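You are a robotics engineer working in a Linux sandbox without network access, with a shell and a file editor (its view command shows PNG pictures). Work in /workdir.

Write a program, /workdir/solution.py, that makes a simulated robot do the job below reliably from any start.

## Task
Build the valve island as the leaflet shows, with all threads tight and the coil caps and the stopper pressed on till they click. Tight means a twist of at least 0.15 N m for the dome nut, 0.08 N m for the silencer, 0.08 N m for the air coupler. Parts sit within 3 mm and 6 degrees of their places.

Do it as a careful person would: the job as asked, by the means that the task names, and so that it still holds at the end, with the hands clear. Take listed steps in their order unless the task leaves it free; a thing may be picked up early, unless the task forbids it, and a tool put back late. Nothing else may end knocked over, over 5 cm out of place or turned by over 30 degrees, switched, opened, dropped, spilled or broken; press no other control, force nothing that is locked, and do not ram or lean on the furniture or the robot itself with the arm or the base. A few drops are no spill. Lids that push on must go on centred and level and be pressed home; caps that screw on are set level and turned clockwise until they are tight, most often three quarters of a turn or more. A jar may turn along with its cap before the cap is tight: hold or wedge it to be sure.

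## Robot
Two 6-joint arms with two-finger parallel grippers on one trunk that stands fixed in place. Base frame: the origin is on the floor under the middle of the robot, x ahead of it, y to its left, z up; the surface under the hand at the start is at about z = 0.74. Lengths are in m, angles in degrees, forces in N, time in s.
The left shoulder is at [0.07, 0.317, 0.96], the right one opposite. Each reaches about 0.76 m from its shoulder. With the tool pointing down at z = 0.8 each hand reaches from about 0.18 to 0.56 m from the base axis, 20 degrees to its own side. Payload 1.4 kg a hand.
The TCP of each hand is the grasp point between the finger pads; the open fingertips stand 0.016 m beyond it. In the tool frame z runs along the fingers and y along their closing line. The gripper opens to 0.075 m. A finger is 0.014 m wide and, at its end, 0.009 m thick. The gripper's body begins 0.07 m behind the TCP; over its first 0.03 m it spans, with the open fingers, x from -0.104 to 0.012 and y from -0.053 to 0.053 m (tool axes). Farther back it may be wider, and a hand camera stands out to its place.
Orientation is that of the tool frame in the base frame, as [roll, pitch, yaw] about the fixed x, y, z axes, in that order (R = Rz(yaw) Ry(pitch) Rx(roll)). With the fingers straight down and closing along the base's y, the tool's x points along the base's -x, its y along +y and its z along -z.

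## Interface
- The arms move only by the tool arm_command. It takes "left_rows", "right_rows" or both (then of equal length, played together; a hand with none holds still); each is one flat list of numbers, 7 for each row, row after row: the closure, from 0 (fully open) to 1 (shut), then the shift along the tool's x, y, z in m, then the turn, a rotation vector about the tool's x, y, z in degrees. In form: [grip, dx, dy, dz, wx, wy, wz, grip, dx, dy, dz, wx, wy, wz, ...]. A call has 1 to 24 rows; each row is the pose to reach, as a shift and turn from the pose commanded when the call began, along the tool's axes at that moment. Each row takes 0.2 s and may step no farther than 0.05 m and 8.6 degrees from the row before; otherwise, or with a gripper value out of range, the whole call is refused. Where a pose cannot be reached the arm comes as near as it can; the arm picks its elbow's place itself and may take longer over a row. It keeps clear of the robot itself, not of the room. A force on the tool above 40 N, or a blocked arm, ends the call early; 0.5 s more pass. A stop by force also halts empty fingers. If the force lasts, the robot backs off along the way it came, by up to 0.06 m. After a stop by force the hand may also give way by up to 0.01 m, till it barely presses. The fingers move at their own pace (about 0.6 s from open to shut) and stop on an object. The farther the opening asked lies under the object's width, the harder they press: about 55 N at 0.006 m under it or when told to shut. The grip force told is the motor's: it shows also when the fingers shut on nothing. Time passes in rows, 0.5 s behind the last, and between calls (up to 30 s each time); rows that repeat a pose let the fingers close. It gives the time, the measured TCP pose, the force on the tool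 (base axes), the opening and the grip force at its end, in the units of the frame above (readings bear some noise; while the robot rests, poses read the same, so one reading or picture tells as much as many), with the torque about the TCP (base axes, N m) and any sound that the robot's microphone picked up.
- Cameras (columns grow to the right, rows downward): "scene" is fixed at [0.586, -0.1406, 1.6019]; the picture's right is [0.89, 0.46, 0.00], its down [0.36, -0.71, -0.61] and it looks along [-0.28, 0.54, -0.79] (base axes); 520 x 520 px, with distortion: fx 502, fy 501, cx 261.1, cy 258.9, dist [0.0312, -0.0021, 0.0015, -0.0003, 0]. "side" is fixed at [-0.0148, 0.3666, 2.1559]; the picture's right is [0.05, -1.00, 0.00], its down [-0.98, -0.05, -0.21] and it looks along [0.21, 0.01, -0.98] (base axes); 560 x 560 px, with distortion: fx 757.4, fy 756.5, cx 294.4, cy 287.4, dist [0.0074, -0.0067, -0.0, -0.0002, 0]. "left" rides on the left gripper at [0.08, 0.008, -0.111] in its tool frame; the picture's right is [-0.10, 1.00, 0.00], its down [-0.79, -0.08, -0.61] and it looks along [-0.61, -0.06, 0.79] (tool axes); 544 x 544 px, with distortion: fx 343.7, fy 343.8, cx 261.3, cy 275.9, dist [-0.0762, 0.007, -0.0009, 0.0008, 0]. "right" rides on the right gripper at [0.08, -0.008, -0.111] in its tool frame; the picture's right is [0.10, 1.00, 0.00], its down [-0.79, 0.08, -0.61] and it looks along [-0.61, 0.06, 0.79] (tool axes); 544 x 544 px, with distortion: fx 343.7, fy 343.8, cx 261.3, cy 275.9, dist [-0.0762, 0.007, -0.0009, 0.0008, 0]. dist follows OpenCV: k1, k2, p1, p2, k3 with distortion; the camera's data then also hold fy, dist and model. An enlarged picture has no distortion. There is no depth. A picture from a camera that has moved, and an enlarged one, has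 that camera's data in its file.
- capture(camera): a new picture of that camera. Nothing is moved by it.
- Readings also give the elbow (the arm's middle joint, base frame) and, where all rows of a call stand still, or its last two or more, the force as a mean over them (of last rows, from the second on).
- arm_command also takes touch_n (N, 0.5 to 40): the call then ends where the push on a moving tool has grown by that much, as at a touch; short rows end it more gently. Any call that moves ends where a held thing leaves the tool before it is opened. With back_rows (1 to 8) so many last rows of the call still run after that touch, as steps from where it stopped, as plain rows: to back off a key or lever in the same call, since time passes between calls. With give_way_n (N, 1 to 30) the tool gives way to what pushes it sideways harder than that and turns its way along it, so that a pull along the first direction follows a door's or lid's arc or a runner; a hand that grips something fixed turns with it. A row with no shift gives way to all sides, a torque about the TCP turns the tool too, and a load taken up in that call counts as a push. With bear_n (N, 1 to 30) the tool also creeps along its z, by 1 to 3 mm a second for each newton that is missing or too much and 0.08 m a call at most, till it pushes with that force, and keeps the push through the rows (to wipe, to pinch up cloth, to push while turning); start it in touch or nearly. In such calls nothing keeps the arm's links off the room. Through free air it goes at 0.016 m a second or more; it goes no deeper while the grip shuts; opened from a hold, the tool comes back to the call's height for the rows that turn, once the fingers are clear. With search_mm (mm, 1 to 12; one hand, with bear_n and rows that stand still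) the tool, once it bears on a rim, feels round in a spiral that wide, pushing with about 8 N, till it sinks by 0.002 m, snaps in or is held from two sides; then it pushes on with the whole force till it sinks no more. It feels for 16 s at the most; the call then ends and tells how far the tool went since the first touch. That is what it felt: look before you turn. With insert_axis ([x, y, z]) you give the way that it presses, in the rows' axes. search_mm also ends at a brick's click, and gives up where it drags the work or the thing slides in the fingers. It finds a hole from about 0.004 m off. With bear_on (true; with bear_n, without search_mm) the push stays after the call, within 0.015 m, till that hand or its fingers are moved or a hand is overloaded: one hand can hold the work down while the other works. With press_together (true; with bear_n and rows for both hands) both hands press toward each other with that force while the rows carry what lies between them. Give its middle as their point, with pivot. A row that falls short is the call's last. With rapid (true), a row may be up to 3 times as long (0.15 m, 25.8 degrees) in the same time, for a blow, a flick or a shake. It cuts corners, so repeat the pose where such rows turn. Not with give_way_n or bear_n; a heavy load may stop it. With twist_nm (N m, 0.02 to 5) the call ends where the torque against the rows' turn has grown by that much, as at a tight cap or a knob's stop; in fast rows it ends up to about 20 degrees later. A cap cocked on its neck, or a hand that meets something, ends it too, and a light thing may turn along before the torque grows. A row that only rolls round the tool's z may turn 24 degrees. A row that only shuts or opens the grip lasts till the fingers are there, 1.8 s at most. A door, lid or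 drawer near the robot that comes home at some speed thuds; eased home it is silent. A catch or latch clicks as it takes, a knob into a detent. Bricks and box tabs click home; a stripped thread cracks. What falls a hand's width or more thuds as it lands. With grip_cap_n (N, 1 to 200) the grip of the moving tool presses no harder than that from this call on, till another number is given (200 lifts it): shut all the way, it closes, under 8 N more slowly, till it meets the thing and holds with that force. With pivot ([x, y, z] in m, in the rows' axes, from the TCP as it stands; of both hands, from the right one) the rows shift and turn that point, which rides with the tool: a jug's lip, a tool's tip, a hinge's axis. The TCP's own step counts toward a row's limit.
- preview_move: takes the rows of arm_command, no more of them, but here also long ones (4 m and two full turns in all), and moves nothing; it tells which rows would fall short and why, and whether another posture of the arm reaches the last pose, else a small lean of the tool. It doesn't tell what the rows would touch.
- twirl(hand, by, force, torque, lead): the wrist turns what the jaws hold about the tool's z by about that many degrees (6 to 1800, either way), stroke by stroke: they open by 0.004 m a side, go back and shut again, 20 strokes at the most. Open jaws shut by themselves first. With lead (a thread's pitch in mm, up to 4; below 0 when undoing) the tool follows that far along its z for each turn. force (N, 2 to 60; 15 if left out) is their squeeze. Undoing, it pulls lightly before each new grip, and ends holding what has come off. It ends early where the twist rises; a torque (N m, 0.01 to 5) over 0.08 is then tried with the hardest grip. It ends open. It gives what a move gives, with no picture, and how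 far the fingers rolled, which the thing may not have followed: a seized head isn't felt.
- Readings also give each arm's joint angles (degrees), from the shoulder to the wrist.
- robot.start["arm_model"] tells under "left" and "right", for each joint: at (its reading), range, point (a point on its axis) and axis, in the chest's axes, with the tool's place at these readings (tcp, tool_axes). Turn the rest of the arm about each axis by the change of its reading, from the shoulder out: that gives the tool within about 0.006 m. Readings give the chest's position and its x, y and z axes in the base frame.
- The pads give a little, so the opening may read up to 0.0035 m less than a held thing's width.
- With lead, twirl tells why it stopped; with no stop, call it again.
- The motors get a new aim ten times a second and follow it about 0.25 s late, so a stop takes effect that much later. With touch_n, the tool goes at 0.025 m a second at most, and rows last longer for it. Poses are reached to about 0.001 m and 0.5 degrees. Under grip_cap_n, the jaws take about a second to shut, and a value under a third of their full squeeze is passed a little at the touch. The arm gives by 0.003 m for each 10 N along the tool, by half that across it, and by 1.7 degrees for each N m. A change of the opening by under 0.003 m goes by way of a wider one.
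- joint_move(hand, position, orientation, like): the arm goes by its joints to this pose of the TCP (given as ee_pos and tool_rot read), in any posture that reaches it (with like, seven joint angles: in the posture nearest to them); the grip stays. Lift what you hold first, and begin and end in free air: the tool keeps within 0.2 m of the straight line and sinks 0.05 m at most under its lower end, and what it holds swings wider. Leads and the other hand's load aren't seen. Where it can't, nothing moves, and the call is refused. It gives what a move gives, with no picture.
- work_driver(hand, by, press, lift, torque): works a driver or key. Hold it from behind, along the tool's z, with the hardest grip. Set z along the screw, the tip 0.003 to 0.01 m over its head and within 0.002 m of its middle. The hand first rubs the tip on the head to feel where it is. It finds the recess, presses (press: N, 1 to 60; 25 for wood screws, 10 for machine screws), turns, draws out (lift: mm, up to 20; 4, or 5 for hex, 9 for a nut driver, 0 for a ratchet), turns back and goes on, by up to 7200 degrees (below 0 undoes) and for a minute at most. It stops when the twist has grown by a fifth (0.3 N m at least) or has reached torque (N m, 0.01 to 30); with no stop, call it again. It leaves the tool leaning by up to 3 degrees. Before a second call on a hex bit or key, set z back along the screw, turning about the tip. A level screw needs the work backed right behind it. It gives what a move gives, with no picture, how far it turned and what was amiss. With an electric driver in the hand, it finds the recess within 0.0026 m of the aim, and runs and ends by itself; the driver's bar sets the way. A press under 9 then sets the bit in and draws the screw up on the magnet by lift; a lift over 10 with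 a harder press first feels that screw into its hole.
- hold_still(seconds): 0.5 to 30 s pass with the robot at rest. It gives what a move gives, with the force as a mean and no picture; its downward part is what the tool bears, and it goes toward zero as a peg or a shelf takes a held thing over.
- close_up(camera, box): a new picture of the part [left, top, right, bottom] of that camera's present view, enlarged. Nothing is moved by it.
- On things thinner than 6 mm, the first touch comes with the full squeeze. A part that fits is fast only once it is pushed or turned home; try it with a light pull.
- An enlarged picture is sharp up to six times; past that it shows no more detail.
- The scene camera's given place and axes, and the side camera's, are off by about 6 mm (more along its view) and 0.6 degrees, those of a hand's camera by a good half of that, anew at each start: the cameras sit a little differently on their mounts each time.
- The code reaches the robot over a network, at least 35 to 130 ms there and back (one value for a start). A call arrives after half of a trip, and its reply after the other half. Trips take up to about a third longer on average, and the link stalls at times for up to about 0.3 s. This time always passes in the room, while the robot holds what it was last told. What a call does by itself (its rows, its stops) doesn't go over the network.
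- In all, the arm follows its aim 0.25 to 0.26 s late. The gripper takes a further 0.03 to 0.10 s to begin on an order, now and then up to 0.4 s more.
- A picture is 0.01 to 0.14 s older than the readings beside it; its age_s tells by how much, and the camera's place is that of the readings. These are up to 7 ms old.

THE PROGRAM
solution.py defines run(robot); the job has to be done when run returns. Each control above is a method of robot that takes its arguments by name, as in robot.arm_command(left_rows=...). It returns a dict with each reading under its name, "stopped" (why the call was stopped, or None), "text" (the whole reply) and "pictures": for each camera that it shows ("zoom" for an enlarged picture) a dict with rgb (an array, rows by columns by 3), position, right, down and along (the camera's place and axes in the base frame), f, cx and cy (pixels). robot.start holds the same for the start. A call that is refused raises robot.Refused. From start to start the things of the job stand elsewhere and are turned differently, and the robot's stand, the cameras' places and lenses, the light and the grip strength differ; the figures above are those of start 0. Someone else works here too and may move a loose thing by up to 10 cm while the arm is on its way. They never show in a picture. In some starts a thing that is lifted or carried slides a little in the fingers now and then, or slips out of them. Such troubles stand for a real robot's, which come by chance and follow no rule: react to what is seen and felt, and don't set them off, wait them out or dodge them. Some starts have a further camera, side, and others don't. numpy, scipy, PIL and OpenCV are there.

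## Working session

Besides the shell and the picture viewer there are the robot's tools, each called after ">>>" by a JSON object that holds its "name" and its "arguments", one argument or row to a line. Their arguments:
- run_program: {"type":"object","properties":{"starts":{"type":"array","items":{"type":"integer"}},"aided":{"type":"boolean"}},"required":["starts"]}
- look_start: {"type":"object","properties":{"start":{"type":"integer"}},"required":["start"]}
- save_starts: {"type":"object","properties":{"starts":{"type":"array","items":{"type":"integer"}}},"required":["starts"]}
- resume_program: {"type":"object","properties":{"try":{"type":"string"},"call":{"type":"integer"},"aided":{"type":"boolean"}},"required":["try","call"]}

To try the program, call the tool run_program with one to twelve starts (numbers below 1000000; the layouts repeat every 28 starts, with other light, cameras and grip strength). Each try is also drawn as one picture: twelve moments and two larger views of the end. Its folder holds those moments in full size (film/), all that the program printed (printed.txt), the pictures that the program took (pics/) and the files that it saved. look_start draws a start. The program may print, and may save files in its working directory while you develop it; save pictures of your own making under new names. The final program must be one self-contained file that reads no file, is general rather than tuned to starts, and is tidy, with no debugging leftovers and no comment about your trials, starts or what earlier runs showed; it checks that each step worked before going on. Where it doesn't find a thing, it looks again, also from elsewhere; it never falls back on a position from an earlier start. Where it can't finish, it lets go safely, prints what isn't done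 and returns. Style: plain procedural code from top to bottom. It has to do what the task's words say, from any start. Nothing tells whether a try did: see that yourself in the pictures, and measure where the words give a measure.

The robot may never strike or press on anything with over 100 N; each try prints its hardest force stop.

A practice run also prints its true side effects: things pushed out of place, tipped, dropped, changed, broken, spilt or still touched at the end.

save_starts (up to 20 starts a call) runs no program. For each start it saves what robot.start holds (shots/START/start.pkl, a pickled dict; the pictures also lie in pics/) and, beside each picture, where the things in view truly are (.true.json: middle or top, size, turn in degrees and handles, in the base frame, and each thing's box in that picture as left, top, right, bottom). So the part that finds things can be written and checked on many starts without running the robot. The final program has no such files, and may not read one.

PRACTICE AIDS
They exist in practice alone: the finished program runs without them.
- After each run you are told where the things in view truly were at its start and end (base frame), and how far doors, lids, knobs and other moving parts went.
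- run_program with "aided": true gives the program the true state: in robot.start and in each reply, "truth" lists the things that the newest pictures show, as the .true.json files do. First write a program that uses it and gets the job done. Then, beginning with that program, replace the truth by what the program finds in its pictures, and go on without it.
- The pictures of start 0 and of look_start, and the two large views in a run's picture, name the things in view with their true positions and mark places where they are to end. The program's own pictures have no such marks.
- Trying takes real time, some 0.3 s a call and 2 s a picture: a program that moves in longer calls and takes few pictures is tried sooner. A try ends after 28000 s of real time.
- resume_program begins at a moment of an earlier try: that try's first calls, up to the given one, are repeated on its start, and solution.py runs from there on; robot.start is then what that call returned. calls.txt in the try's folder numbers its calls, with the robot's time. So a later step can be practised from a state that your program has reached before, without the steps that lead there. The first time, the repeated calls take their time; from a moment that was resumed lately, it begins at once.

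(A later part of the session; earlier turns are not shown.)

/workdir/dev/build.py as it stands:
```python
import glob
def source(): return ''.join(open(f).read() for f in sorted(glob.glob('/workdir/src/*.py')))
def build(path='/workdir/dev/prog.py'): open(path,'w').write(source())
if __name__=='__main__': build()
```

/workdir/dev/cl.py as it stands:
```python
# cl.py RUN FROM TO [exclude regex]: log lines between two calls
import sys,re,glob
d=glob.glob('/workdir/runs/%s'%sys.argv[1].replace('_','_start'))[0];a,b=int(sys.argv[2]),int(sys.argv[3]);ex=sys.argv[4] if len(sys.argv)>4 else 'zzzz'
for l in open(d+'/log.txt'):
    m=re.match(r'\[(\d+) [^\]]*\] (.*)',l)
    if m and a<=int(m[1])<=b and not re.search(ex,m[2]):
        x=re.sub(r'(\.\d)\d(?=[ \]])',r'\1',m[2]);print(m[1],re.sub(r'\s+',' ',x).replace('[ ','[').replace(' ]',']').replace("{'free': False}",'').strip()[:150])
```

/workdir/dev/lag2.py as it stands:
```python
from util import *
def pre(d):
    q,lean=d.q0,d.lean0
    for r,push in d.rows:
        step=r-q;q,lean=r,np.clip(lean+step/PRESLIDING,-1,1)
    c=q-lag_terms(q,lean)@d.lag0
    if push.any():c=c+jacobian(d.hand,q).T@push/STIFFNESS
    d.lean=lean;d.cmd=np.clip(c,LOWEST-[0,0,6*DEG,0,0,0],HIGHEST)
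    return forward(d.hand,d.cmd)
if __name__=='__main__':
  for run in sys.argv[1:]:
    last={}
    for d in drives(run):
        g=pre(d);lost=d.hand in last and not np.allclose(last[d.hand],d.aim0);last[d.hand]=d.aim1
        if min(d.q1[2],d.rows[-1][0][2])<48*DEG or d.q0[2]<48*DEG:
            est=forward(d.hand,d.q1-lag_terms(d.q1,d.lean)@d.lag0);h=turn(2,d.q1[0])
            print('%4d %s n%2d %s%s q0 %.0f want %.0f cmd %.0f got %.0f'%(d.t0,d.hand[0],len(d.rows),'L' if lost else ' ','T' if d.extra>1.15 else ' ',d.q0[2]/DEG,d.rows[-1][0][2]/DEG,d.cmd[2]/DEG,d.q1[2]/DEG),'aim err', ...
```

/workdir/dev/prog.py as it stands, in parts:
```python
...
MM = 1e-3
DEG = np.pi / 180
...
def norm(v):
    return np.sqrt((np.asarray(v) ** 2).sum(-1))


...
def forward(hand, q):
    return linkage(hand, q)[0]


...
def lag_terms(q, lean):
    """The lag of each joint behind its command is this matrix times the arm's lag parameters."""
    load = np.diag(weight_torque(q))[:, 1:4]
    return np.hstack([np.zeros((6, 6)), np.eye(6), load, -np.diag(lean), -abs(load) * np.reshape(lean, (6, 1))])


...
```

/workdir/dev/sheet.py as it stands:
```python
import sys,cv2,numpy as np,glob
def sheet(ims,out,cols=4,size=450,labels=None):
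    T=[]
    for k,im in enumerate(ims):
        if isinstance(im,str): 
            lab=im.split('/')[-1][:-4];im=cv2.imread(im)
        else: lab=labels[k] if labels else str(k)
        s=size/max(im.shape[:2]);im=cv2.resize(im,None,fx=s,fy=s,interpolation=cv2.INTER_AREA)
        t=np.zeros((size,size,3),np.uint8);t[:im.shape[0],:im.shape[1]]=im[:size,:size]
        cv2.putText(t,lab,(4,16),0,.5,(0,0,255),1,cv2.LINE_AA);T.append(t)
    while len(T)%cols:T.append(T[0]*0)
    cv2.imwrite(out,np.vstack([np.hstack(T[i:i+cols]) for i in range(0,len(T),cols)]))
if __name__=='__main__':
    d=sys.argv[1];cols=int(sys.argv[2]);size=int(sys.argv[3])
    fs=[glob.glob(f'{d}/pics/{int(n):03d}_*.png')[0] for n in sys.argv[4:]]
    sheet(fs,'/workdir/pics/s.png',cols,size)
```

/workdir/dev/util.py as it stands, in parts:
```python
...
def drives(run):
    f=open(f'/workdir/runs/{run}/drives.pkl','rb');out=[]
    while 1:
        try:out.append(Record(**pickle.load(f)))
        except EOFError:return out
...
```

```bash
cd /workdir; python dev/cl.py 030_59 266 357 'STOCK|RECOVER'
```

```text
266 measure 110 work OK q 0.7 sup 626 strain 4.2 moved [-0.1 0.0 0.0] [0.0 -0.0 0.0]
266 measure 111 valve OK q 0.8 sup 208 strain 0.2 moved [0.0 -0.1 0.0] [-0.0 -0.0 -0.0]
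266 seat off [-1.3 -0.4 31.3] [-0.2 1.8 0.9] F [0.2 -0.5 -0.1] M [0.0 0.0 0.0] w 21.3
267 drive right 5 err [0.2 1.3 0.0] dq [0.1 0.0 -0.0 -0.0 0.1 -0.1] F [0.1 -0.9 0.4] Mz 0.0 w 21.3 z 73.7
268 measure 112 work OK q 0.7 sup 675 strain 2.2 moved [-0.3 -0.3 -0.3] [-0.1 0.0 0.0]
268 measure 113 valve OK q 0.8 sup 209 strain 0.2 moved [0.0 -0.0 0.0] [-0. 0. 0.0]
268 seat off [-1.4 0.5 18.3] [0.0 0.9 0.4] F [0.1 -0.9 0.4] M [0.0 0.0 0.] w 21.3
269 drive right 5 err [1.2 0.3 1.0] dq [0.1 0.0 -0.3 0.2 -0.2 0.0] F [0.5 0.6 0.7] Mz 0.0 w 21.3 z 59.6
270 measure 114 work OK q 0.7 sup 589 strain 0.9 moved [-0.3 0.7 0.3] [0.0 0.0 -0.1]
270 measure 115 valve OK q 0.7 sup 199 strain 0.1 moved [0.0 -0.0 0.0] [0.0 0.0 0.0]
270 seat off [-0.0 0.4 3.6] [-0.0 -0.2 0.3] F [0.5 0.6 0.7] M [0.0 0.0 0.] w 21.3
270 ENTERED valve tries 1 off [-0.0 0.2 3.8] [-0.0 -0.2 0.3] F [0.5 0.6 0.7] M [0.0 0.0 0.] w 21.3
271 drive right 5  err [-0.7 0.1 -0.5] dq [0.0 0.0 0.0 0.0 -0. -0.0] F [-0.9 0.2 4.4] Mz 0.0 w 21.3 z 55.1
272 drive right 4  err [-0.3 0.0 -0.2] dq [-0.0 0.0 0.0 0.0 0.0 -0.0] F [-1.0 -0.0 2.9] Mz 0.0 w 21.3 z 55.0
274 drive right 5 err [0.0 -0.1 2.3] dq [-0.0 -0.6 0.3 -0.2 0.1 0.0] F [-0.4 -0.5 -1.4] Mz 0.0 w 27.6 z 103.1
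275 measure 116 work OK q 0.7 sup 726 strain 1.9 moved [2.2 -0.5 -0.4] [-0.0 -0.0 -0.1]
276 measure 117 valve OK q 0.8 sup 187 strain 0.7 moved [-0.7 0.3 -0.1] [0.3 -0.1 0.0]
276 CHECK valve [-0.6 0.2 0.0] [0.3 -0.2 0.0] manifold [-14.0 5.5 1.0]
276 DONE valve
276 WORK bar [0. -12.]
276 plan bar right cost 18.7 w 16 tilt 25 relay askew 26 bar [678. -158. -0.] up [-0. 0. 1.]
277 drive right 21 err [-4.8 -0.4 -1.4] dq [0.0 -0.8 1.7 -0.1 -0.2 -0.0] F [-3.7 -0.7 -0.5] Mz 0.0 w 34.7 z 50.9
278 measure 118 bar OK q 0.8 sup 244 strain 15.6 moved [0.5 1.7 -5.8] [0.4 0.1 0.0]
279 drive right 7 err [-0.4 0.0 -0.4] dq [0.0 0.1 -0.2 0.2 -0.1 0.1] F [-4.9 -0.3 0.9] Mz 0.0 w 34.7 z 30.7
280 measure 119 bar OK q 0.8 sup 235 strain 3.8 moved [-0.3 0.1 -2.4] [-0.0 0.2 -0.1]
281 drive right 5 err [-1.7 -1.5 8.2] dq [-0.3 0.1 -2.4 3.2 0.6 0.3] F [-7.5 -1.6 3.5] Mz 0.0 w 34.7 z 25.4
281 MISHAP RuntimeError('the fingers are held up on their way down') in ['fetch', 'take', 'reach_grip']
282 drive right 4 err [3.5 0.3 4.2] dq [0.0 -0.1 -0.3 -0.3 -0.0 -0.1] F [3.5 -0.5 0.9] Mz 0.0 w 34.7 z 61.0
284 drive right 25 err [1.1 -0.5 0.4] dq [0.7 0.1 -0.2 0.1 -1. -1.3] F [-0.7 -1.5 1.] Mz 0.0 w 34.7 z 270.3
293 WORK bar [0. -12.]
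293 plan bar right cost 19.2 w 16 tilt 47 relay askew 28 bar [678. -158. -0.] up [-0. 0. 1.]
295 drive right 34 err [-6.2 5.3 -2.3] dq [0.4 -1.0 2.6 -1.2 0.6 -0.0] F [-3.7 -0.6 0.1] Mz -0.0 w 30.4 z 50.5
296 measure 120 bar OK q 0.7 sup 162 strain 6.4 moved [0.3 -1.6 -3.8] [0.1 0.0 -0.2]
297 drive right 7 err [0.5 -2.6 -0.3] dq [-0.2 0.5 -1.2 1.0 0.1 0.5] F [-4.4 -1.2 0.1] Mz 0.0 w 30.4 z 29.5
298 measure 121 bar OK q 0.8 sup 203 strain 4.5 moved [2.4 -0.9 -1.5] [-0.3 -0.1 0.1]
299 drive right 5 err [1.6 -0.2 6.8] dq [-0.1 -0.6 -0.1 0.2 0.2 -0.0] F [-6.2 -3. 3.5] Mz 0.0 w 30.4 z 22.2
299 MISHAP RuntimeError('the fingers are held up on their way down') in ['fetch', 'take', 'reach_grip']
300 drive right 4 err [2.5 -1.2 3.1] dq [-0.1 0.0 -0.7 0.2 -0.0 0.1] F [3.4 0.5 -1.1] Mz 0.0 w 30.4 z 58.9
302 drive right 27 err [0.8 1.2 -1.5] dq [0.1 -0.5 0.8 -0.5 0.2 0.4] F [-0.1 -2. 0.7] Mz 0.0 w 30.4 z 268.2
311 WORK bar [0. -12.]
311 plan bar right cost 18.8 w 16 tilt 22 relay askew 26 bar [678. -158. -0.] up [-0. 0. 1.]
313 drive right 33 err [-0.6 -2.8 0.0] dq [-0.1 0.0 -0.1 0.3 -0.2 -0.3] F [-4.7 -1. -0.5] Mz 0.0 w 29.5 z 53.2
314 measure 122 bar OK q 0.5 sup 123 strain 2.9 moved [0.0 1.2 2.6] [-0.4 0.1 0.1]
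315 drive right 6 err [0.7 0.2 -0.8] dq [-0.0 0.2 -0.3 -0. 0.0 0.0] F [-4.8 -1.7 1.] Mz 0.0 w 29.5 z 31.4
316 measure 123 bar OK q 0.4 sup 115 strain 1.7 moved [0.3 -0.8 1.0] [-0.1 -0.1 0.0]
317 drive right 5 err [-1.2 -0.6 2.7] dq [0.0 -0.2 -0.2 0.7 -0.3 -0.3] F [-5.4 -2. 2.4] Mz 0.0 w 29.5 z 21.0
318 shut bar from 29.5 to 0.0 (16.0) site in tool [1.1 -0.3 21.4]
318 MISHAP RuntimeError('the fingers missed the bar') in ['fetch', 'take', 'shut_on']
320 drive right 4 err [1.8 0.9 1.1] dq [0.0 -0.1 0.2 -0.7 -0.0 -0.1] F [3.4 2.2 -0.6] Mz -0.0 w 9.9 z 51.3
322 drive right 27 err [1.4 0.3 0.4] dq [0.3 0.1 -0.2 0.3 0.1 0.3] F [-0.4 -1.1 0.8] Mz 0.0 w 9.9 z 270.2
331 WORK bar [0. -12.]
331 plan bar right cost 21.0 w 16 tilt 39 relay askew 42 bar [685. -156. -0.] up [-0. 0. 1.]
332 drive right 21 err [1.0 4.2 -1.8] dq [0.4 0.0 0.3 -0.3 0. -0.4] F [-3.2 0.8 -0.9] Mz 0.0 w 50.0 z 149.3 T
333 drive right 13 err [-0.6 -6.4 0.6] dq [-0.5 -1.1 2.2 -1.1 0.0 0.1] F [0. 0.3 0.6] Mz 0.0 w 50.0 z 54.7
334 measure 124 bar OK q 0.8 sup 225 strain 7.8 moved [-0.7 0.7 -4.0] [0.5 0.4 -0.8]
335 drive right 7 err [-1.3 -0.6 -0.0] dq [-0.0 0.4 -1.1 1.3 -0.1 -0.2] F [-4. -0.5 1.4] Mz 0.0 w 50.0 z 30.9
336 measure 125 bar OK q 0.8 sup 227 strain 7.2 moved [0.0 -2.6 -0.0] [-0.2 0.3 -0.7]
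337 drive right 5 err [6.2 1. 9.9] dq [-0.0 0.3 -2.4 0.6 0.0 -0.0] F [-0.5 0. 1.3] Mz 0.0 w 50.0 z 26.1
337 MISHAP RuntimeError('the fingers are held up on their way down') in ['fetch', 'take', 'reach_grip']
338 drive right 4 err [-4.7 1.1 -7.3] dq [0.2 0.2 0.6 0.2 -0.2 0.0] F [-0.7 0.4 -1.3] Mz 0.0 w 50.0 z 52.7
340 drive right 27 err [-0.7 1.0 0.3] dq [-0.2 -0.2 0.1 0.1 0. -0.] F [0.6 -1.6 1.1] Mz 0.0 w 50.0 z 270.3
349 WORK bar [0. -12.]
349 plan bar right cost 21.0 w 16 tilt 45 relay askew 29 bar [685. -156. -0.] up [-0. 0. 1.]
351 drive right 33 err [2.9 2.3 3.8] dq [0.1 0.0 -0.5 -0.2 -0.0 0.0] F [-2.8 -1.2 0.5] Mz 0.0 w 45.0 z 57.1
352 measure 126 bar OK q 0.8 sup 236 strain 6.8 moved [-1.2 -1.1 -3.1] [0.2 0.6 -0.9]
353 drive right 7 err [-4.0 -1.5 -3.5] dq [-0.0 -0.4 1.4 -0.1 0.0 0.2] F [-3.5 -1.7 0.7] Mz 0.0 w 45.0 z 27.0
354 measure 127 bar OK q 0.8 sup 215 strain 2.1 moved [-0.3 -1.0 -0.9] [-0.2 0.0 -0.1]
355 drive right 5 err [2.7 0.7 5.2] dq [-0.0 2.4 -6.1 3.7 0.2 -0.1] F [-0.6 -0.6 2.] Mz 0.0 w 45.0 z 20.8
356 shut bar from 45.0 to 0.0 (16.0) site in tool [6.9 -3.5 15.1]
356 MISHAP RuntimeError('the fingers missed the bar') in ['fetch', 'take', 'shut_on']
```

```bash
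cd /workdir; python dev/cl.py 030_47 672 705 'STOCK|RECOVER'
```

```text
672 drive right 8 err [0.4 0.7 0.5] dq [0.0 -0.5 0.7 -1.0 0.0 -0.1] F [0.2 -0.8 1.] Mz 0.0 w 34.0 z 101.9
673 measure 244 work OK q 0.7 sup 920 strain 1.5 moved [-0.3 -0.5 0.2] [-0.0 0.0 -0.]
673 measure 245 nut OK q 0.7 sup 135 strain 1.6 moved [-0.0 -0.0 -0.0] [-0. 0.0 9.8]
674 drive right 5 err [0.4 -0.4 0.3] dq [-0.1 -0.1 0.2 -0.1 0.2 0.4] F [-1.8 -0.3 0.1] Mz -0.0 w 34.0 z 85.5 T
675 shut nut from 34.0 to 9.0 (10.0) site in tool [1.2 0.1 15.5]
676 STOP arm_command stopped in row 3 (right hand): the torque grew by the amount asked; the commanded pose is now the measured one
676 drive right 24 {'twist_nm': 0.21000000000000002} err [2.3 -0.8 1.2] dq [-0.4 2.5 -4.9 11.3 10.6 53.7] F [0. -0.1 1.3] Mz 0.0 w 9.1 z 84.6 T
676 turned 2 total 2236 twist 0.2 True off [0.0 0.3 0.4] [-0.1 -0.0] F [0. -0.1 1.3] M [0.0 -0.0 0.0] w 9.1
677 drive right 11 {'twist_nm': 0.21000000000000002} err [-4.2 3.9 4.2] dq [0.1 0.6 -2.0 3.3 1.7 1.4] F [1.1 0.4 -10.1] Mz 0.2 w 10.4 z 88.4 T
677 turned 22 total 2258 twist 0.2 False off [-3.5 -5.5 4.3] [-2.2 0.1] F [1.1 0.4 -10.1] M [-0.0 -0.0 0.2] w 10.4
679 drive right 5 err [15.7 14.0 31.6] dq [-0.0 -1.9 -4.3 1.7 2.1 0.4] F [-0.7 -0.5 -1.5] Mz -0.0 w 26.9 z 146.3
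679 stroke right angle 80 tilt 0 w 10 manifold [-26.7 -22.4 -10.6]
680 drive right 9 err [0.2 -1.5 2.0] dq [-0.1 -1.2 1.5 -1.3 -0.2 -0.3] F [-1.1 -0.4 0.9] Mz 0.0 w 34.3 z 104.0
681 measure 246 work OK q 0.7 sup 484 strain 13.9 moved [-1.5 -5.2 1.0] [0.0 0.0 -2.2]
681 measure 247 nut OK q 0.7 sup 139 strain 3.5 moved [0.0 0.1 -0.0] [0.0 0.1 14.6]
682 drive right 8 err [2.7 0.5 2.3] dq [-0.1 -0.1 -0.3 -0.1 -0.0 -0.1] F [0.8 -0.2 1.3] Mz 0.0 w 34.3 z 104.3
683 measure 248 work OK q 0.7 sup 725 strain 0.8 moved [0.3 0.3 -0.1] [0.0 -0.0 -0.0]
683 measure 249 nut OK q 0.8 sup 145 strain 1.9 moved [0.0 0.0 -0.0] [0.0 0.0 10.4]
684 drive right 6 err [-0.6 0.5 0.8] dq [0.0 -0.3 0.3 -0.2 0.2 -0.] F [0.2 -0.1 1.3] Mz 0.0 w 34.3 z 85.2
685 shut nut from 34.3 to 9.1 (10.0) site in tool [0.7 -0.5 15.0]
686 STOP arm_command stopped in row 3 (right hand): the torque grew by the amount asked; the commanded pose is now the measured one
686 drive right 24 {'twist_nm': 0.19500000000000003} err [-0.3 -0.6 -2.4] dq [4.3 -4.8 8.7 -3.7 0.1 49.6] F [0. 1. 0.1] Mz 0.0 w 9.2 z 84.2
686 turned 2 total 2260 twist 0.2 True off [0.7 0.0 -0.6] [-0.0 -0.2] F [0. 1. 0.1] M [-0.0 -0.0 0.0] w 9.2
687 STOP arm_command stopped in row 3 (right hand): the torque grew by the amount asked; the commanded pose is now the measured one
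687 drive right 11 {'twist_nm': 0.19500000000000003} err [-6.8 4.2 0.5] dq [1.2 -2.1 3.2 0.3 3.1 19.7] F [-0.9 0.7 -5.3] Mz 0.0 w 9.0 z 85.0
687 turned 3 total 2263 twist 0.2 True off [-2.1 -8.1 0.1] [-3.2 0.9] F [-0.9 0.7 -5.3] M [-0.0 -0.1 0.0] w 9.0
688 HEARD thud, thud
689 drive right 4 err [17.8 12.7 41.2] dq [-0.1 -3.5 -4.6 1.8 0.9 0.1] F [1.1 -0.4 -0.5] Mz -0.0 w 26.1 z 153.0
690 measure 250 work OK q 0.7 sup 506 strain 16.4 moved [-0.6 -3.9 0.5] [-0.0 0.0 -2.7]
691 measure 251 nut OK q 0.8 sup 102 strain 0.9 moved [-0.3 -0.2 -0.2] [-0.2 0.3 5.6]
691 CHECK nut [0.1 -0.2 -0.1] [-0.1 -0.0 5.5] manifold [-29.7 -30.3 -15.7]
691 DONE nut
691 WORK coil [-46. 25.]
691 plan coil right cost 2.3 w 22 tilt 25 coil [386. -268. -0.] up [0. 0. 1.]
692 drive right 11 err [5.5 -14.7 3.7] dq [-1.4 -0.3 -1.0 0.8 -2.3 1.2] F [0.1 0.3 0.2] Mz 0.0 w 45.9 z 66.6 T
693 measure 252 coil OK q 0.7 sup 117 strain 2.4 moved [-0.8 -0.9 -0.9] [0.1 0.1 -0.2]
694 drive right 7 err [4.2 -2.5 2.5] dq [-0.4 -0.2 -0.4 -0.0 0.0 0.3] F [0.9 -0.8 0.1] Mz 0.0 w 45.9 z 41.6
695 measure 253 coil OK q 0.6 sup 201 strain 3.1 moved [0.0 0.7 -0.1] [0.2 0.0 0.1]
696 drive right 5 err [0.2 -0.5 0.0] dq [-0.0 -0.1 0.2 -0.3 -0.1 -0.2] F [-0.1 0.6 1.3] Mz -0.0 w 45.9 z 27.0
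697 shut coil from 45.9 to 21.1 (22.0) site in tool [-0.4 0.2 10.3]
698 drive right 4 err [0.3 1.0 2.3] dq [0.1 -0.3 -0.1 0.3 0.0 -0.0] F [-1.5 -0.3 -1.] Mz 0.0 w 21.1 z 62.7
699 measure 254 coil OK q 0.6 sup 107 strain 5.0 moved [-0.1 1.5 -0.3] [1.0 0.1 0.4]
701 drive right 24 err [-13.4 10.4 -1.3] dq [0.7 -1.4 2.7 -1.2 3.1 -1.0] F [0.1 -0.6 0.7] Mz 0.0 w 21.1 z 120.9
702 measure 255 work OK q 0.7 sup 838 strain 3.9 moved [-1.3 -1.1 0.3] [0.0 0.1 0.3]
703 measure 256 work OK q 0.6 sup 361 strain 8.4 moved [0.0 0.1 -0.2] [0.1 -0.0 0.0]
703 measure 257 coil OK q 0.6 sup 153 strain 1.2 moved [-0.0 0.1 -0.2] [-0.5 0.0 0.1]
703 seat off [-7.4 -16.8 55.0] [-5.8 3.8 1.0] F [0.1 -0.6 0.7] M [0.0 0.0 0.0] w 21.1
704 drive right 7 err [0.6 2.1 -1.2] dq [-0.1 0.5 -0.7 0.1 0.8 0.1] F [0.6 -0.3 0.6] Mz 0.0 w 21.1 z 108.0
705 measure 258 work OK q 0.8 sup 305 strain 4.8 moved [-0.6 0.5 -0.3] [0.0 0.0 -0.0]
705 measure 259 coil OK q 0.6 sup 153 strain 0.4 moved [-0.0 0.1 -0.0] [-0.0 0.0 0.1]
705 seat off [-2.3 -1.0 42.8] [-1.6 1.1 0.5] F [0.6 -0.3 0.6] M [-0.0 0.0 0.0] w 21.1
```

View /workdir/runs/030_start47/film.png

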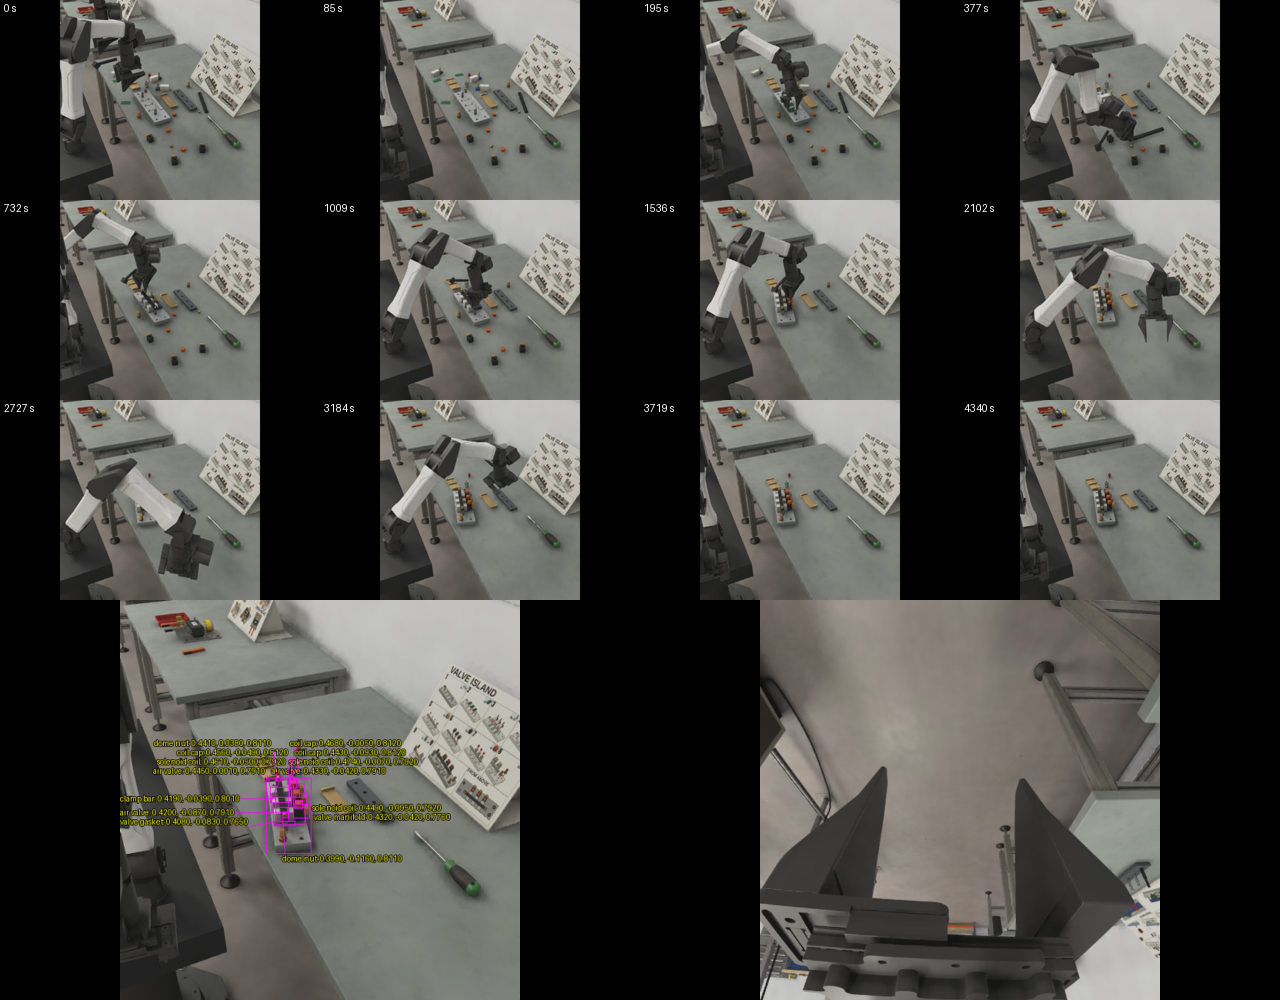

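```bash
cd /workdir; cat > dev/t.py <<'EOF'
from util import *
n=0
for run in sorted(os.path.basename(d) for d in glob.glob('/workdir/runs/029*')+glob.glob('/workdir/runs/030*')):
    D=drives(run);k=0;out=[]
    stop=lambda d:'twist_nm' in d.opt and norm(d.aim1-forward(d.hand,d.q1))<1e-9
    for i,d in enumerate(D[:-1]):
        if stop(d) and not stop(D[i-1]) and 'twist_nm' not in D[i+1].opt:
            e=D[i+1];q=d.q1;h=d.hand
            err=(forward(h,e.q1)-forward(h,e.rows[-1][0]))[:3,3]
            comp=(forward(h,q-lag_terms(q,np.zeros(6))@d.lag1)-forward(h,q))[:3,3]
            out.append((err/MM,comp/MM,d.F))
    print(run,len(out))
    for o in out[:4]:print('   ',np.round(o[0],1),np.round(o[1],1),o[2])
EOF
OMP_NUM_THREADS=1 python dev/t.py 2>&1 | head -70; grep -A22 "^676 " runs/030_start47/texts.txt | head -40
```

```text
029_start31 0
Traceback (most recent call last):
  File "/workdir/dev/t.py", line 7, in <module>
    if stop(d) and not stop(D[i-1]) and 'twist_nm' not in D[i+1].opt:
       ~~~~^^^
ValueError: The truth value of an array with more than one element is ambiguous. Use a.any() or a.all()
676 arm_command {'right_rows': 24, 'twist_nm': 0.21000000000000002} 
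 clock: 1296.7
left_ee_pos: [0.0336, 0.5422, 1.0129]
left_tool_rot: [179.6, 11.5, -84.5]
left_ft_force: [-0.3, -0.6, -0.8]
left_moment: [-0.01, 0.0, -0.04]
left_gripper_width: 0.026
left_gripper_force: 0.1
left_joint angles: [-95.9, -6.5, 0.0, 102.4, 72.7, 90.4, -0.4]
left_elbow: [0.0615, 0.2899, 1.2217]
right_ee_pos: [0.4145, -0.1306, 0.8216]
right_tool_rot: [176.1, 14.7, -88.4]
right_ft_force: [0.0, -0.1, 1.3]
right_moment: [0.01, -0.01, 0.01]
right_gripper_width: 0.0091
right_gripper_force: 52.2
right_joint angles: [24.9, 35.4, 0.0, 93.5, 48.8, 75.1, -67.0]
right_elbow: [0.2154, -0.2252, 1.1744]
right joints allow a turn about the tool's z of: [190.0, -50.0]
chest position: [-0.0, 0.0009, 0.9601]
chest axes: [[1.0, 0.0, 0.0], [0.0, 1.0, 0.0], [0.0, 0.0, 1.0]]
stopped in row 3 (right hand): the torque grew by the amount asked; the commanded pose is now the measured one
677 arm_command {'right_rows': 11, 'twist_nm': 0.21000000000000002} 
```

```bash
cd /workdir; sed -i 's/norm(d.aim1-forward(d.hand,d.q1))<1e-9/abs(d.aim1-forward(d.hand,d.q1)).max()<1e-9/; s/out\[:4\]/out[:3]/' dev/t.py; OMP_NUM_THREADS=1 python dev/t.py 2>&1 | head -70
```

```text
029_start31 0
029_start35 16
    [-1.  -1.5 -4.2] [ 0.1 -1.  -0.3] [-0.4  1.   0.1]
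    [ 0.  -1.9 -1.8] [ 0.2 -1.1 -0.8] [-0.1  1.7  3.1]
    [-0.2 -4.   3.3] [-2.1 -4.1  0.8] [1.6 1.9 3.7]
029_start39 2
    [-3.8 -0.7 -2.2] [-4.9  3.2 -0.4] [0.8 0.2 2.3]
    [ -3.9  -0.5 -10.9] [-4.7  3.2 -1.6] [1.3 1.9 1.6]
029_start43 13
    [ 0.6 -1.8  5.7] [ 0.2 -1.5  2.7] [0.2 0.8 1.9]
    [-0.1 -1.6  4.2] [-0.1 -1.9  2.9] [0.  1.3 1.3]
    [-1.2 -0.9  3. ] [-5.  -0.5 -0.6] [0.3 1.2 0.3]
029_start44 14
    [-2.1 -3.4  6.1] [-1.6 -3.2  2.7] [0.  1.3 1.7]
    [-1.7 -1.8  5.9] [-2.1 -3.2  2.3] [-0.2 -0.8  1.7]
    [-3.9  0.5  0.5] [-2.4  3.1 -0.5] [0.8 1.7 2.1]
029_start52 13
    [-8.7 -7.2 -3.4] [-4.  -0.6  1.5] [-1.   1.1  2.6]
    [-0.   0.7  7.7] [-4.3 -0.4  1.8] [ 0.3  0.3 -0.8]
    [-7.5 -1.1  2. ] [-2.4 -2.1  2.1] [-0.6  1.6  3.2]
030_start29 5
    [0.1 2.3 1.1] [ 1.   1.3 -0.7] [ 0.8  0.  -2.4]
    [-1.3 -3.6 -3.6] [ 1.  -4.2 -0.9] [1.9 2.2 3.6]
    [ 2.1 -3.1  1.7] [ 1.5 -3.2  3.6] [ 0.   0.4 -0.6]
030_start32 0
030_start33 0
030_start34 5
    [ -3.4   4.4 -10. ] [ 1.3  1.9 -0.8] [0.2 0.6 1.6]
    [-0.8  1.4 -1.8] [-0.  -0.2 -0.9] [ 1.6 -0.3  2.2]
    [-0.1  0.3 -2. ] [0.8 0.  1.5] [0.8 0.4 0.7]
030_start37 1
    [-4.7  1.2 -4.6] [0.4 1.2 2. ] [-0.3  0.7  0.7]
030_start41 0
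030_start47 3
    [ 3.6 -1.4  1.5] [ 2.4  1.4 -0.3] [ 0.8 -0.2 -0.5]
    [27.6 15.6 40.1] [28.9 19.8 38.4] [ 1.1  0.6 -3.4]
    [1.5 2.  5.1] [1.5 2.1 6.2] [-0.7  0.8 -1.6]
030_start50 2
    [2.  3.1 6.9] [2.5 4.9 4.6] [-0.8  1.3  0.9]
    [-5.2 -2.7 -5. ] [0.2 0.4 5.1] [1.5 1.9 4. ]
030_start59 0
030_start67 2
    [-0.1 -0.7 -6.2] [ 1.6 -0.3  0.3] [-0.1  1.   1.3]
    [ 2.8 -2.1 -4.9] [ 8.2 -5.9  0.1] [0.7 1.5 2.6]
```

```bash
cd /workdir; cat > dev/t.py <<'EOF'
from util import *
np.set_printoptions(precision=1)
for run in ['030_start47','030_start29','030_start67','029_start44']:
    D=[d for d in drives(run) if d.hand=='right'];print(run,len(D))
    for i,d in enumerate(D):
        if i%25==0:
            q=d.q1;h=d.hand;comp=(forward(h,q-lag_terms(q,np.zeros(6))@d.lag1)-forward(h,q))[:3,3]
            print(i,int(d.t1),comp/MM,d.lag1[6:15]/DEG,d.lag1[15:21]/DEG)
EOF
OMP_NUM_THREADS=1 python dev/t.py 2>&1 | head -70; cat dev/lag3.py
```

```text
030_start47 648
0 5 [ 1.1  1.2 -1.1] [-0.  -0.  -0.  -0.1 -0.3 -0.2 -0.  -0.  -0.1] [0.3 0.6 0.5 0.6 0.5 0.6]
25 288 [1.9 1.1 3.8] [ 0.   0.2  0.6 -0.3 -0.1  0.1 -0.   0.  -0.2] [0.2 0.5 0.4 0.5 0.6 0.5]
50 366 [1.9 0.2 2.2] [ 0.1  0.2  0.4 -0.  -0.1 -0.2 -0.  -0.   0.4] [0.2 0.5 0.6 0.6 0.6 0.5]
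75 773 [18.3  4.   6.9] [ 0.5  0.3  1.8  1.1 -2.7 -0.2  0.  -0.   0.5] [0.2 0.4 0.5 0.7 1.1 0.5]
100 855 [28.9 16.3 31.7] [ 0.2  1.8  3.5  1.8 -2.1  0.3  0.   0.   0.5] [0.2 0.4 0.5 0.6 1.  0.5]
125 946 [29.4 18.3 38.6] [ 0.   2.2  4.3  0.9 -2.1  0.4  0.   0.   0.5] [0.2 0.3 0.4 0.6 1.  0.5]
150 1043 [26.9 18.3 43.2] [-0.1  2.8  4.7 -0.4 -2.   0.7  0.   0.   0.4] [0.2 0.2 0.4 0.6 1.  0.5]
175 1140 [23.9 17.3 42.9] [-0.1  3.2  4.2 -0.7 -1.8  0.7  0.   0.   0.4] [0.2 0.2 0.4 0.5 1.  0.5]
200 1204 [11.6  9.7 40. ] [ 0.4  3.2  3.9 -1.9 -1.8 -0.1  0.   0.1  0.6] [0.2 0.2 0.4 0.5 0.9 0.5]
225 1271 [-0.2 -2.4 20.3] [ 0.5  1.8  0.5 -2.4 -0.6 -0.3 -0.   0.1  0.5] [0.2 0.2 0.5 0.5 0.9 0.5]
250 1317 [ 2.2 -1.9 19. ] [ 0.5  1.8  0.8 -2.3 -0.4 -0.1 -0.   0.1  0.5] [0.2 0.1 0.5 0.5 0.9 0.5]
275 1374 [ 2.6 -2.4 12.8] [ 0.6  1.3  0.2 -1.5 -0.5 -0.3 -0.   0.1  0.4] [0.2 0.1 0.5 0.4 0.9 0.5]
300 1495 [ 3.8 -0.8  9.4] [ 0.5  1.2  0.2 -1.2 -0.4 -0.3 -0.   0.1  0.4] [0.2 0.2 0.5 0.4 0.8 0.5]
325 1577 [2.2 0.1 8.7] [ 0.3  1.1  0.1 -1.1 -0.4 -0.1 -0.   0.1  0.4] [0.2 0.2 0.5 0.4 0.8 0.5]
350 1661 [2.2 0.5 6.7] [ 0.2  0.8  0.1 -0.7 -0.5 -0.  -0.   0.1  0.4] [0.2 0.2 0.5 0.4 0.8 0.5]
375 1737 [0.6 1.8 5.6] [-0.1  0.8 -0.2 -0.4 -0.4  0.2 -0.   0.1  0.4] [0.2 0.2 0.5 0.4 0.8 0.5]
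400 1934 [ 2.  -2.   5.2] [ 0.2  0.1  0.3 -0.8 -0.  -0.   0.   0.1  0.3] [0.2 0.2 0.5 0.4 0.8 0.5]
425 2158 [ 0.6 -5.1  3.2] [ 0.5  0.1  0.1 -0.6 -0.1 -0.   0.   0.1  0.2] [0.2 0.1 0.5 0.4 0.8 0.5]
450 2360 [ 4.4 -3.9  5.6] [ 0.4  0.2  0.9 -0.4 -0.1 -0.1  0.   0.   0.1] [0.2 0.1 0.5 0.4 0.7 0.6]
475 2569 [ 2.4 -3.7  4.9] [ 0.4 -0.1  0.7 -0.7 -0.1 -0.4  0.   0.   0.1] [0.2 0.1 0.5 0.4 0.7 0.6]
500 2756 [ 1.1 -1.8  5.7] [ 0.2  0.1  0.8 -1.1  0.1 -0.2  0.   0.   0. ] [0.2 0.1 0.5 0.4 0.7 0.6]
525 2950 [-3.1 -0.9  4.8] [ 0.5 -0.1  0.8 -0.7  0.1 -0.6  0.   0.1  0. ] [0.2 0.1 0.4 0.4 0.7 0.6]
550 3168 [ 0.3 -1.   0.4] [ 0.  -0.3  0.  -0.1  0.1 -0.3  0.   0.1  0. ] [0.2 0.1 0.4 0.4 0.7 0.6]
575 3357 [-2.8 -0.2  2.2] [ 0.6 -0.   0.2 -0.3 -0.1 -0.6  0.   0.   0. ] [0.2 0.1 0.4 0.4 0.7 0.6]
600 3559 [-0.8  1.7  7.9] [ 0.2  0.3  1.2 -1.6 -0.1 -0.1  0.   0.   0.1] [0.2 0.1 0.4 0.3 0.7 0.6]
625 3782 [1.1 1.  5.1] [-0.  -0.2  0.6 -0.7  0.   0.2  0.   0.   0. ] [0.2 0.1 0.3 0.3 0.7 0.6]
030_start29 409
0 5 [ 0.  -0.7  0.4] [ 0.  -0.   0.   0.  -0.   0.1 -0.   0.   0. ] [0.3 0.6 0.5 0.6 0.6 0.5]
25 309 [ 2.5 -3.9  1.6] [ 0.5  0.2  0.2 -0.4  0.1  0.1 -0.   0.  -0.1] [0.3 0.5 0.4 0.3 0.7 0.6]
50 416 [ 4.5 -4.6  4. ] [ 0.7  0.4  0.2 -0.2  0.1 -0.1  0.   0.  -0.1] [0.3 0.4 0.5 0.3 0.7 0.5]
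75 890 [ 0.9 -4.  -0.4] [ 0.5 -0.2 -0.1 -0.3  0.1  0.   0.   0.  -0.1] [0.3 0.4 0.5 0.3 0.7 0.5]
100 1012 [ 1.3 -2.4 -0.7] [ 0.4 -0.2 -0.2  0.   0.   0.3  0.   0.  -0.2] [0.3 0.3 0.5 0.3 0.7 0.5]
125 1110 [ 2.1 -3.5 -1.8] [ 0.6 -0.3 -0.3  0.4  0.   0.1  0.   0.  -0.2] [0.3 0.3 0.5 0.2 0.7 0.5]
150 1172 [ 3.2 -3.8  2.6] [ 0.6  0.  -0.3 -0.1 -0.2 -0.1  0.   0.1 -0. ] [0.3 0.2 0.5 0.2 0.7 0.5]
175 1235 [ 2.  -6.1  2.3] [ 0.7 -0.   0.  -0.4 -0.  -0.3  0.   0.1  0. ] [0.3 0.3 0.5 0.2 0.7 0.5]
200 1293 [ 3.1 -4.2  3.4] [ 0.6  0.1 -0.1 -0.3 -0.1 -0.2  0.   0.1  0. ] [0.3 0.3 0.5 0.2 0.7 0.5]
225 1358 [ 1.9 -3.4  2.2] [ 0.6  0.1 -0.1 -0.3 -0.  -0.1  0.   0.   0. ] [0.3 0.3 0.6 0.2 0.7 0.5]
250 1440 [ 1.7 -3.5  2.1] [ 0.6  0.1 -0.1 -0.2 -0.1 -0.1  0.   0.   0. ] [0.3 0.3 0.5 0.2 0.7 0.5]
275 1523 [ 1.2 -3.3  3.6] [ 0.5  0.3 -0.1 -0.3 -0.  -0.1  0.   0.   0. ] [0.3 0.3 0.5 0.2 0.7 0.5]
300 1594 [ 0.3 -2.2  2.4] [ 0.3  0.3 -0.5  0.  -0.1  0.1  0.   0.   0. ] [0.3 0.3 0.5 0.2 0.7 0.5]
325 1705 [ 1.5 -4.   3.4] [ 0.6  0.4 -0.4 -0.  -0.2  0.   0.   0.   0. ] [0.3 0.3 0.6 0.2 0.7 0.5]
350 1891 [-3.1  1.5  2. ] [ 0.7  0.   0.1 -0.6  0.   0.   0.   0.1 -0. ] [0.3 0.2 0.6 0.2 0.7 0.5]
375 2251 [ 7.4 -6.4  3.8] [ 0.9  0.1  0.2 -0.4  0.3 -0.1  0.   0.   0.1] [0.3 0.2 0.5 0.2 0.7 0.5]
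400 2291 [ 7.1 -5.5  4.6] [ 0.8  0.2  0.1 -0.4  0.3 -0.2  0.   0.   0.1] [0.3 0.2 0.5 0.3 0.7 0.5]
030_start67 350
0 6 [-0.5  2.4 -3.3] [ 0.  -0.1 -0.1 -0.1  0.2  0.1 -0.  -0.1 -0.1] [0.3 0.5 0.4 0.6 0.5 0.5]
25 239 [0.5 0.3 1.8] [-0.1  0.1  0.4 -0.3  0.1 -0.1  0.  -0.   0.1] [0.4 0.5 0.5 0.4 0.4 0.4]
50 344 [ 2.2 -0.2  3.4] [ 0.1 -0.   0.5 -0.4  0.1 -0.2  0.  -0.   0. ] [0.4 0.5 0.7 0.3 0.3 0.4]
75 431 [ 0.7 -0.6  2.2] [ 0.  -0.1  0.5 -0.7  0.2 -0.1  0.  -0.   0.1] [0.4 0.4 0.7 0.2 0.3 0.4]
100 557 [0.6 0.5 0.7] [-0.1 -0.3  0.5 -0.4  0.2 -0.1  0.   0.   0.1] [0.4 0.4 0.7 0.2 0.3 0.4]
125 673 [ 1.7 -0.2 -0.9] [ 0.1 -0.5  0.4 -0.2  0.2 -0.3  0.  -0.   0.1] [0.4 0.4 0.7 0.2 0.3 0.4]
150 763 [ 8.2 -8.5 -4.7] [ 1.1 -1.3 -0.4  3.  -0.3 -0.7  0.1 -0.  -0.7] [ 0.4 -0.3  0.9  0.3  0.3  0.4]
175 876 [ 8.3 -5.2 -5.9] [ 0.7 -1.3 -0.5  2.8  0.6 -0.5  0.1 -0.  -0.8] [ 0.4 -0.3  0.9  0.3  0.3  0.4]
200 1004 [ 9.2 -8.2 -2. ] [ 1.  -0.9 -0.3  2.3  0.6 -0.5  0.1 -0.  -0.8] [ 0.4 -0.3  0.9  0.3  0.3  0.4]
225 1102 [10.9 -4.9  2.5] [ 0.9 -0.9  1.4  0.4  0.8 -0.3  0.1 -0.  -0.8] [ 0.4 -0.2  0.9  0.3  0.3  0.4]
250 1148 [10.7 -1.3 10.4] [ 0.6 -0.3  1.6  0.5  0.7 -0.4  0.1 -0.  -0.6] [ 0.3 -0.   0.8  0.3  0.3  0.4]
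275 1222 [ 3.4 -7.1  4.3] [ 0.7 -0.7  0.9  0.   0.2  0.1  0.1 -0.  -0.5] [0.3 0.1 0.8 0.4 0.3 0.4]
300 1297 [ 5.2 -5.7  6.5] [ 0.9 -0.3  0.8 -0.2  0.2 -0.   0.1 -0.  -0.3] [0.3 0.1 0.8 0.3 0.3 0.4]
325 1391 [-13.7 -22.2 -23.9] [ 1.  -1.1 -1.1 -1.9  1.6  0.6 -0.1 -0.  -1.2] [0.3 0.4 0.5 0.3 0.3 0.4]
029_start44 3
0 8 [ 0.9 -0.2  0.2] [-0.  -0.   0.  -0.  -0.3 -0.  -0.   0.  -0. ] [0.3 0.6 0.4 0.6 0.5 0.5]
from lag2 import *
DATA=[]
for s in sorted(glob.glob('/workdir/runs/02[6-9]_*')):
    if s.endswith('29_start31'):continue
    D=drives(s.split('/')[-1])
    for d in D:d.delta=inverse(d.aim0)@pre(d)
    DATA.append(D)
def replay(P):
    E=[]
    for D in DATA:
        arms={}
        for d in D:
            hand=d.hand
            if hand not in arms:arms[hand]=Record(aim=d.aim0,lag=LAG_USUAL.copy(),lag_doubt=np.diag(LAG_DOUBT)**2,lean=np.zeros(6),run_in=np.zeros(6),last=d.aim0,T=0,q=d.q0,stop=0)
            a=arms[hand];cell=Record(arms=arms)
            if not np.allclose(a.last,d.aim0):a.q=d.q0;lose_aim(cell,hand)
            a.last=d.aim1
            q,lean,run=d.q0,a.lean,a.run_in
            for r,push in d.rows:
                step=r-q;run=np.where(step*lean>=0,run,0)+abs(step);q,lean=r,np.clip(lean+step/PRESLIDING,-1,1)
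            goal=a.aim@d.delta;way=(goal-a.aim)[:3,3];carry=np.eye(len(a.lag));carry[:3,3:6]=np.cross(way,np.eye(3));a.lag_doubt=carry@a.lag_doubt@carry.T
            a.aim=goal;a.q=d.q1;travel=norm(q-d.q0)
            if np.allclose(d.aim1,forward(hand,d.q1),atol=1e-7):lose_aim(cell,hand);a.stop=1;continue
            T=d.extra>1.15
            if len(d.rows)<=7 and norm(d.F)<2.2 and not d.opt.get('twist_nm') and d.opt.get('free',True) and (forward(hand,q)-forward(hand,d.q0))[2,3]<0 and norm(way)<.04:
                E.append(np.r_[aim_gap(a,hand,lean)[:3]/MM,a.T,T,a.stop])
            if T:
                off=d.q1-q;far=norm((forward(hand,d.q1)-forward(hand,q))[:3,3])
                a.lag_doubt[:3,:3]+=np.eye(3)*min(P['t0']*MM+P['t1']*norm(way)+P['t2']*far,0.01)**2
                a.lag_doubt[3:6,3:6]+=np.eye(3)*(P['tr']*DEG)**2
                if P['flip']:
                    back=np.clip(-off*lean-P['dead']*DEG,0,None)
                    lean=lean*np.clip(1-back/(P['flip']*DEG),-1,1)
                    if P['reset']:run=np.where(back>0,back,run)
            a.T=T;a.lean,a.run_in=lean,run
            a.lag_doubt+=np.diag(np.r_[np.full(3,0.2*MM),np.zeros(3),np.full(6,0.08*DEG*np.sqrt(travel+0.02)),np.zeros(12)])**2
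            learn_lag(a,hand,d.opt.get('free',True) and not d.opt.get('twist_nm') and not push.any() and d.F[2]<3)
    return np.array(E)
def score(P):
    e=replay(P);f=lambda s:'%d: xy %.2f z %.2f big %.2f'%(s.sum(),np.minimum(norm(e[s,:2]),5).mean(),np.minimum(abs(e[s,2]),6).mean(),(norm(e[s,:3])>5).mean())
    return ' | '.join([f(e[:,0]<99),f(e[:,3]>0),f(e[:,4]>0),f((e[:,3]==0)&(e[:,4]==0))])
P0=dict(t0=1,t1=.03,t2=0,tr=0,flip=0,dead=0,reset=0)
def job(c):return '%-50s'%c+score({**P0,**c})
if __name__=='__main__':
    from multiprocessing import Pool
    for r in Pool(2).imap(job,eval(sys.argv[1])):print(r)
```

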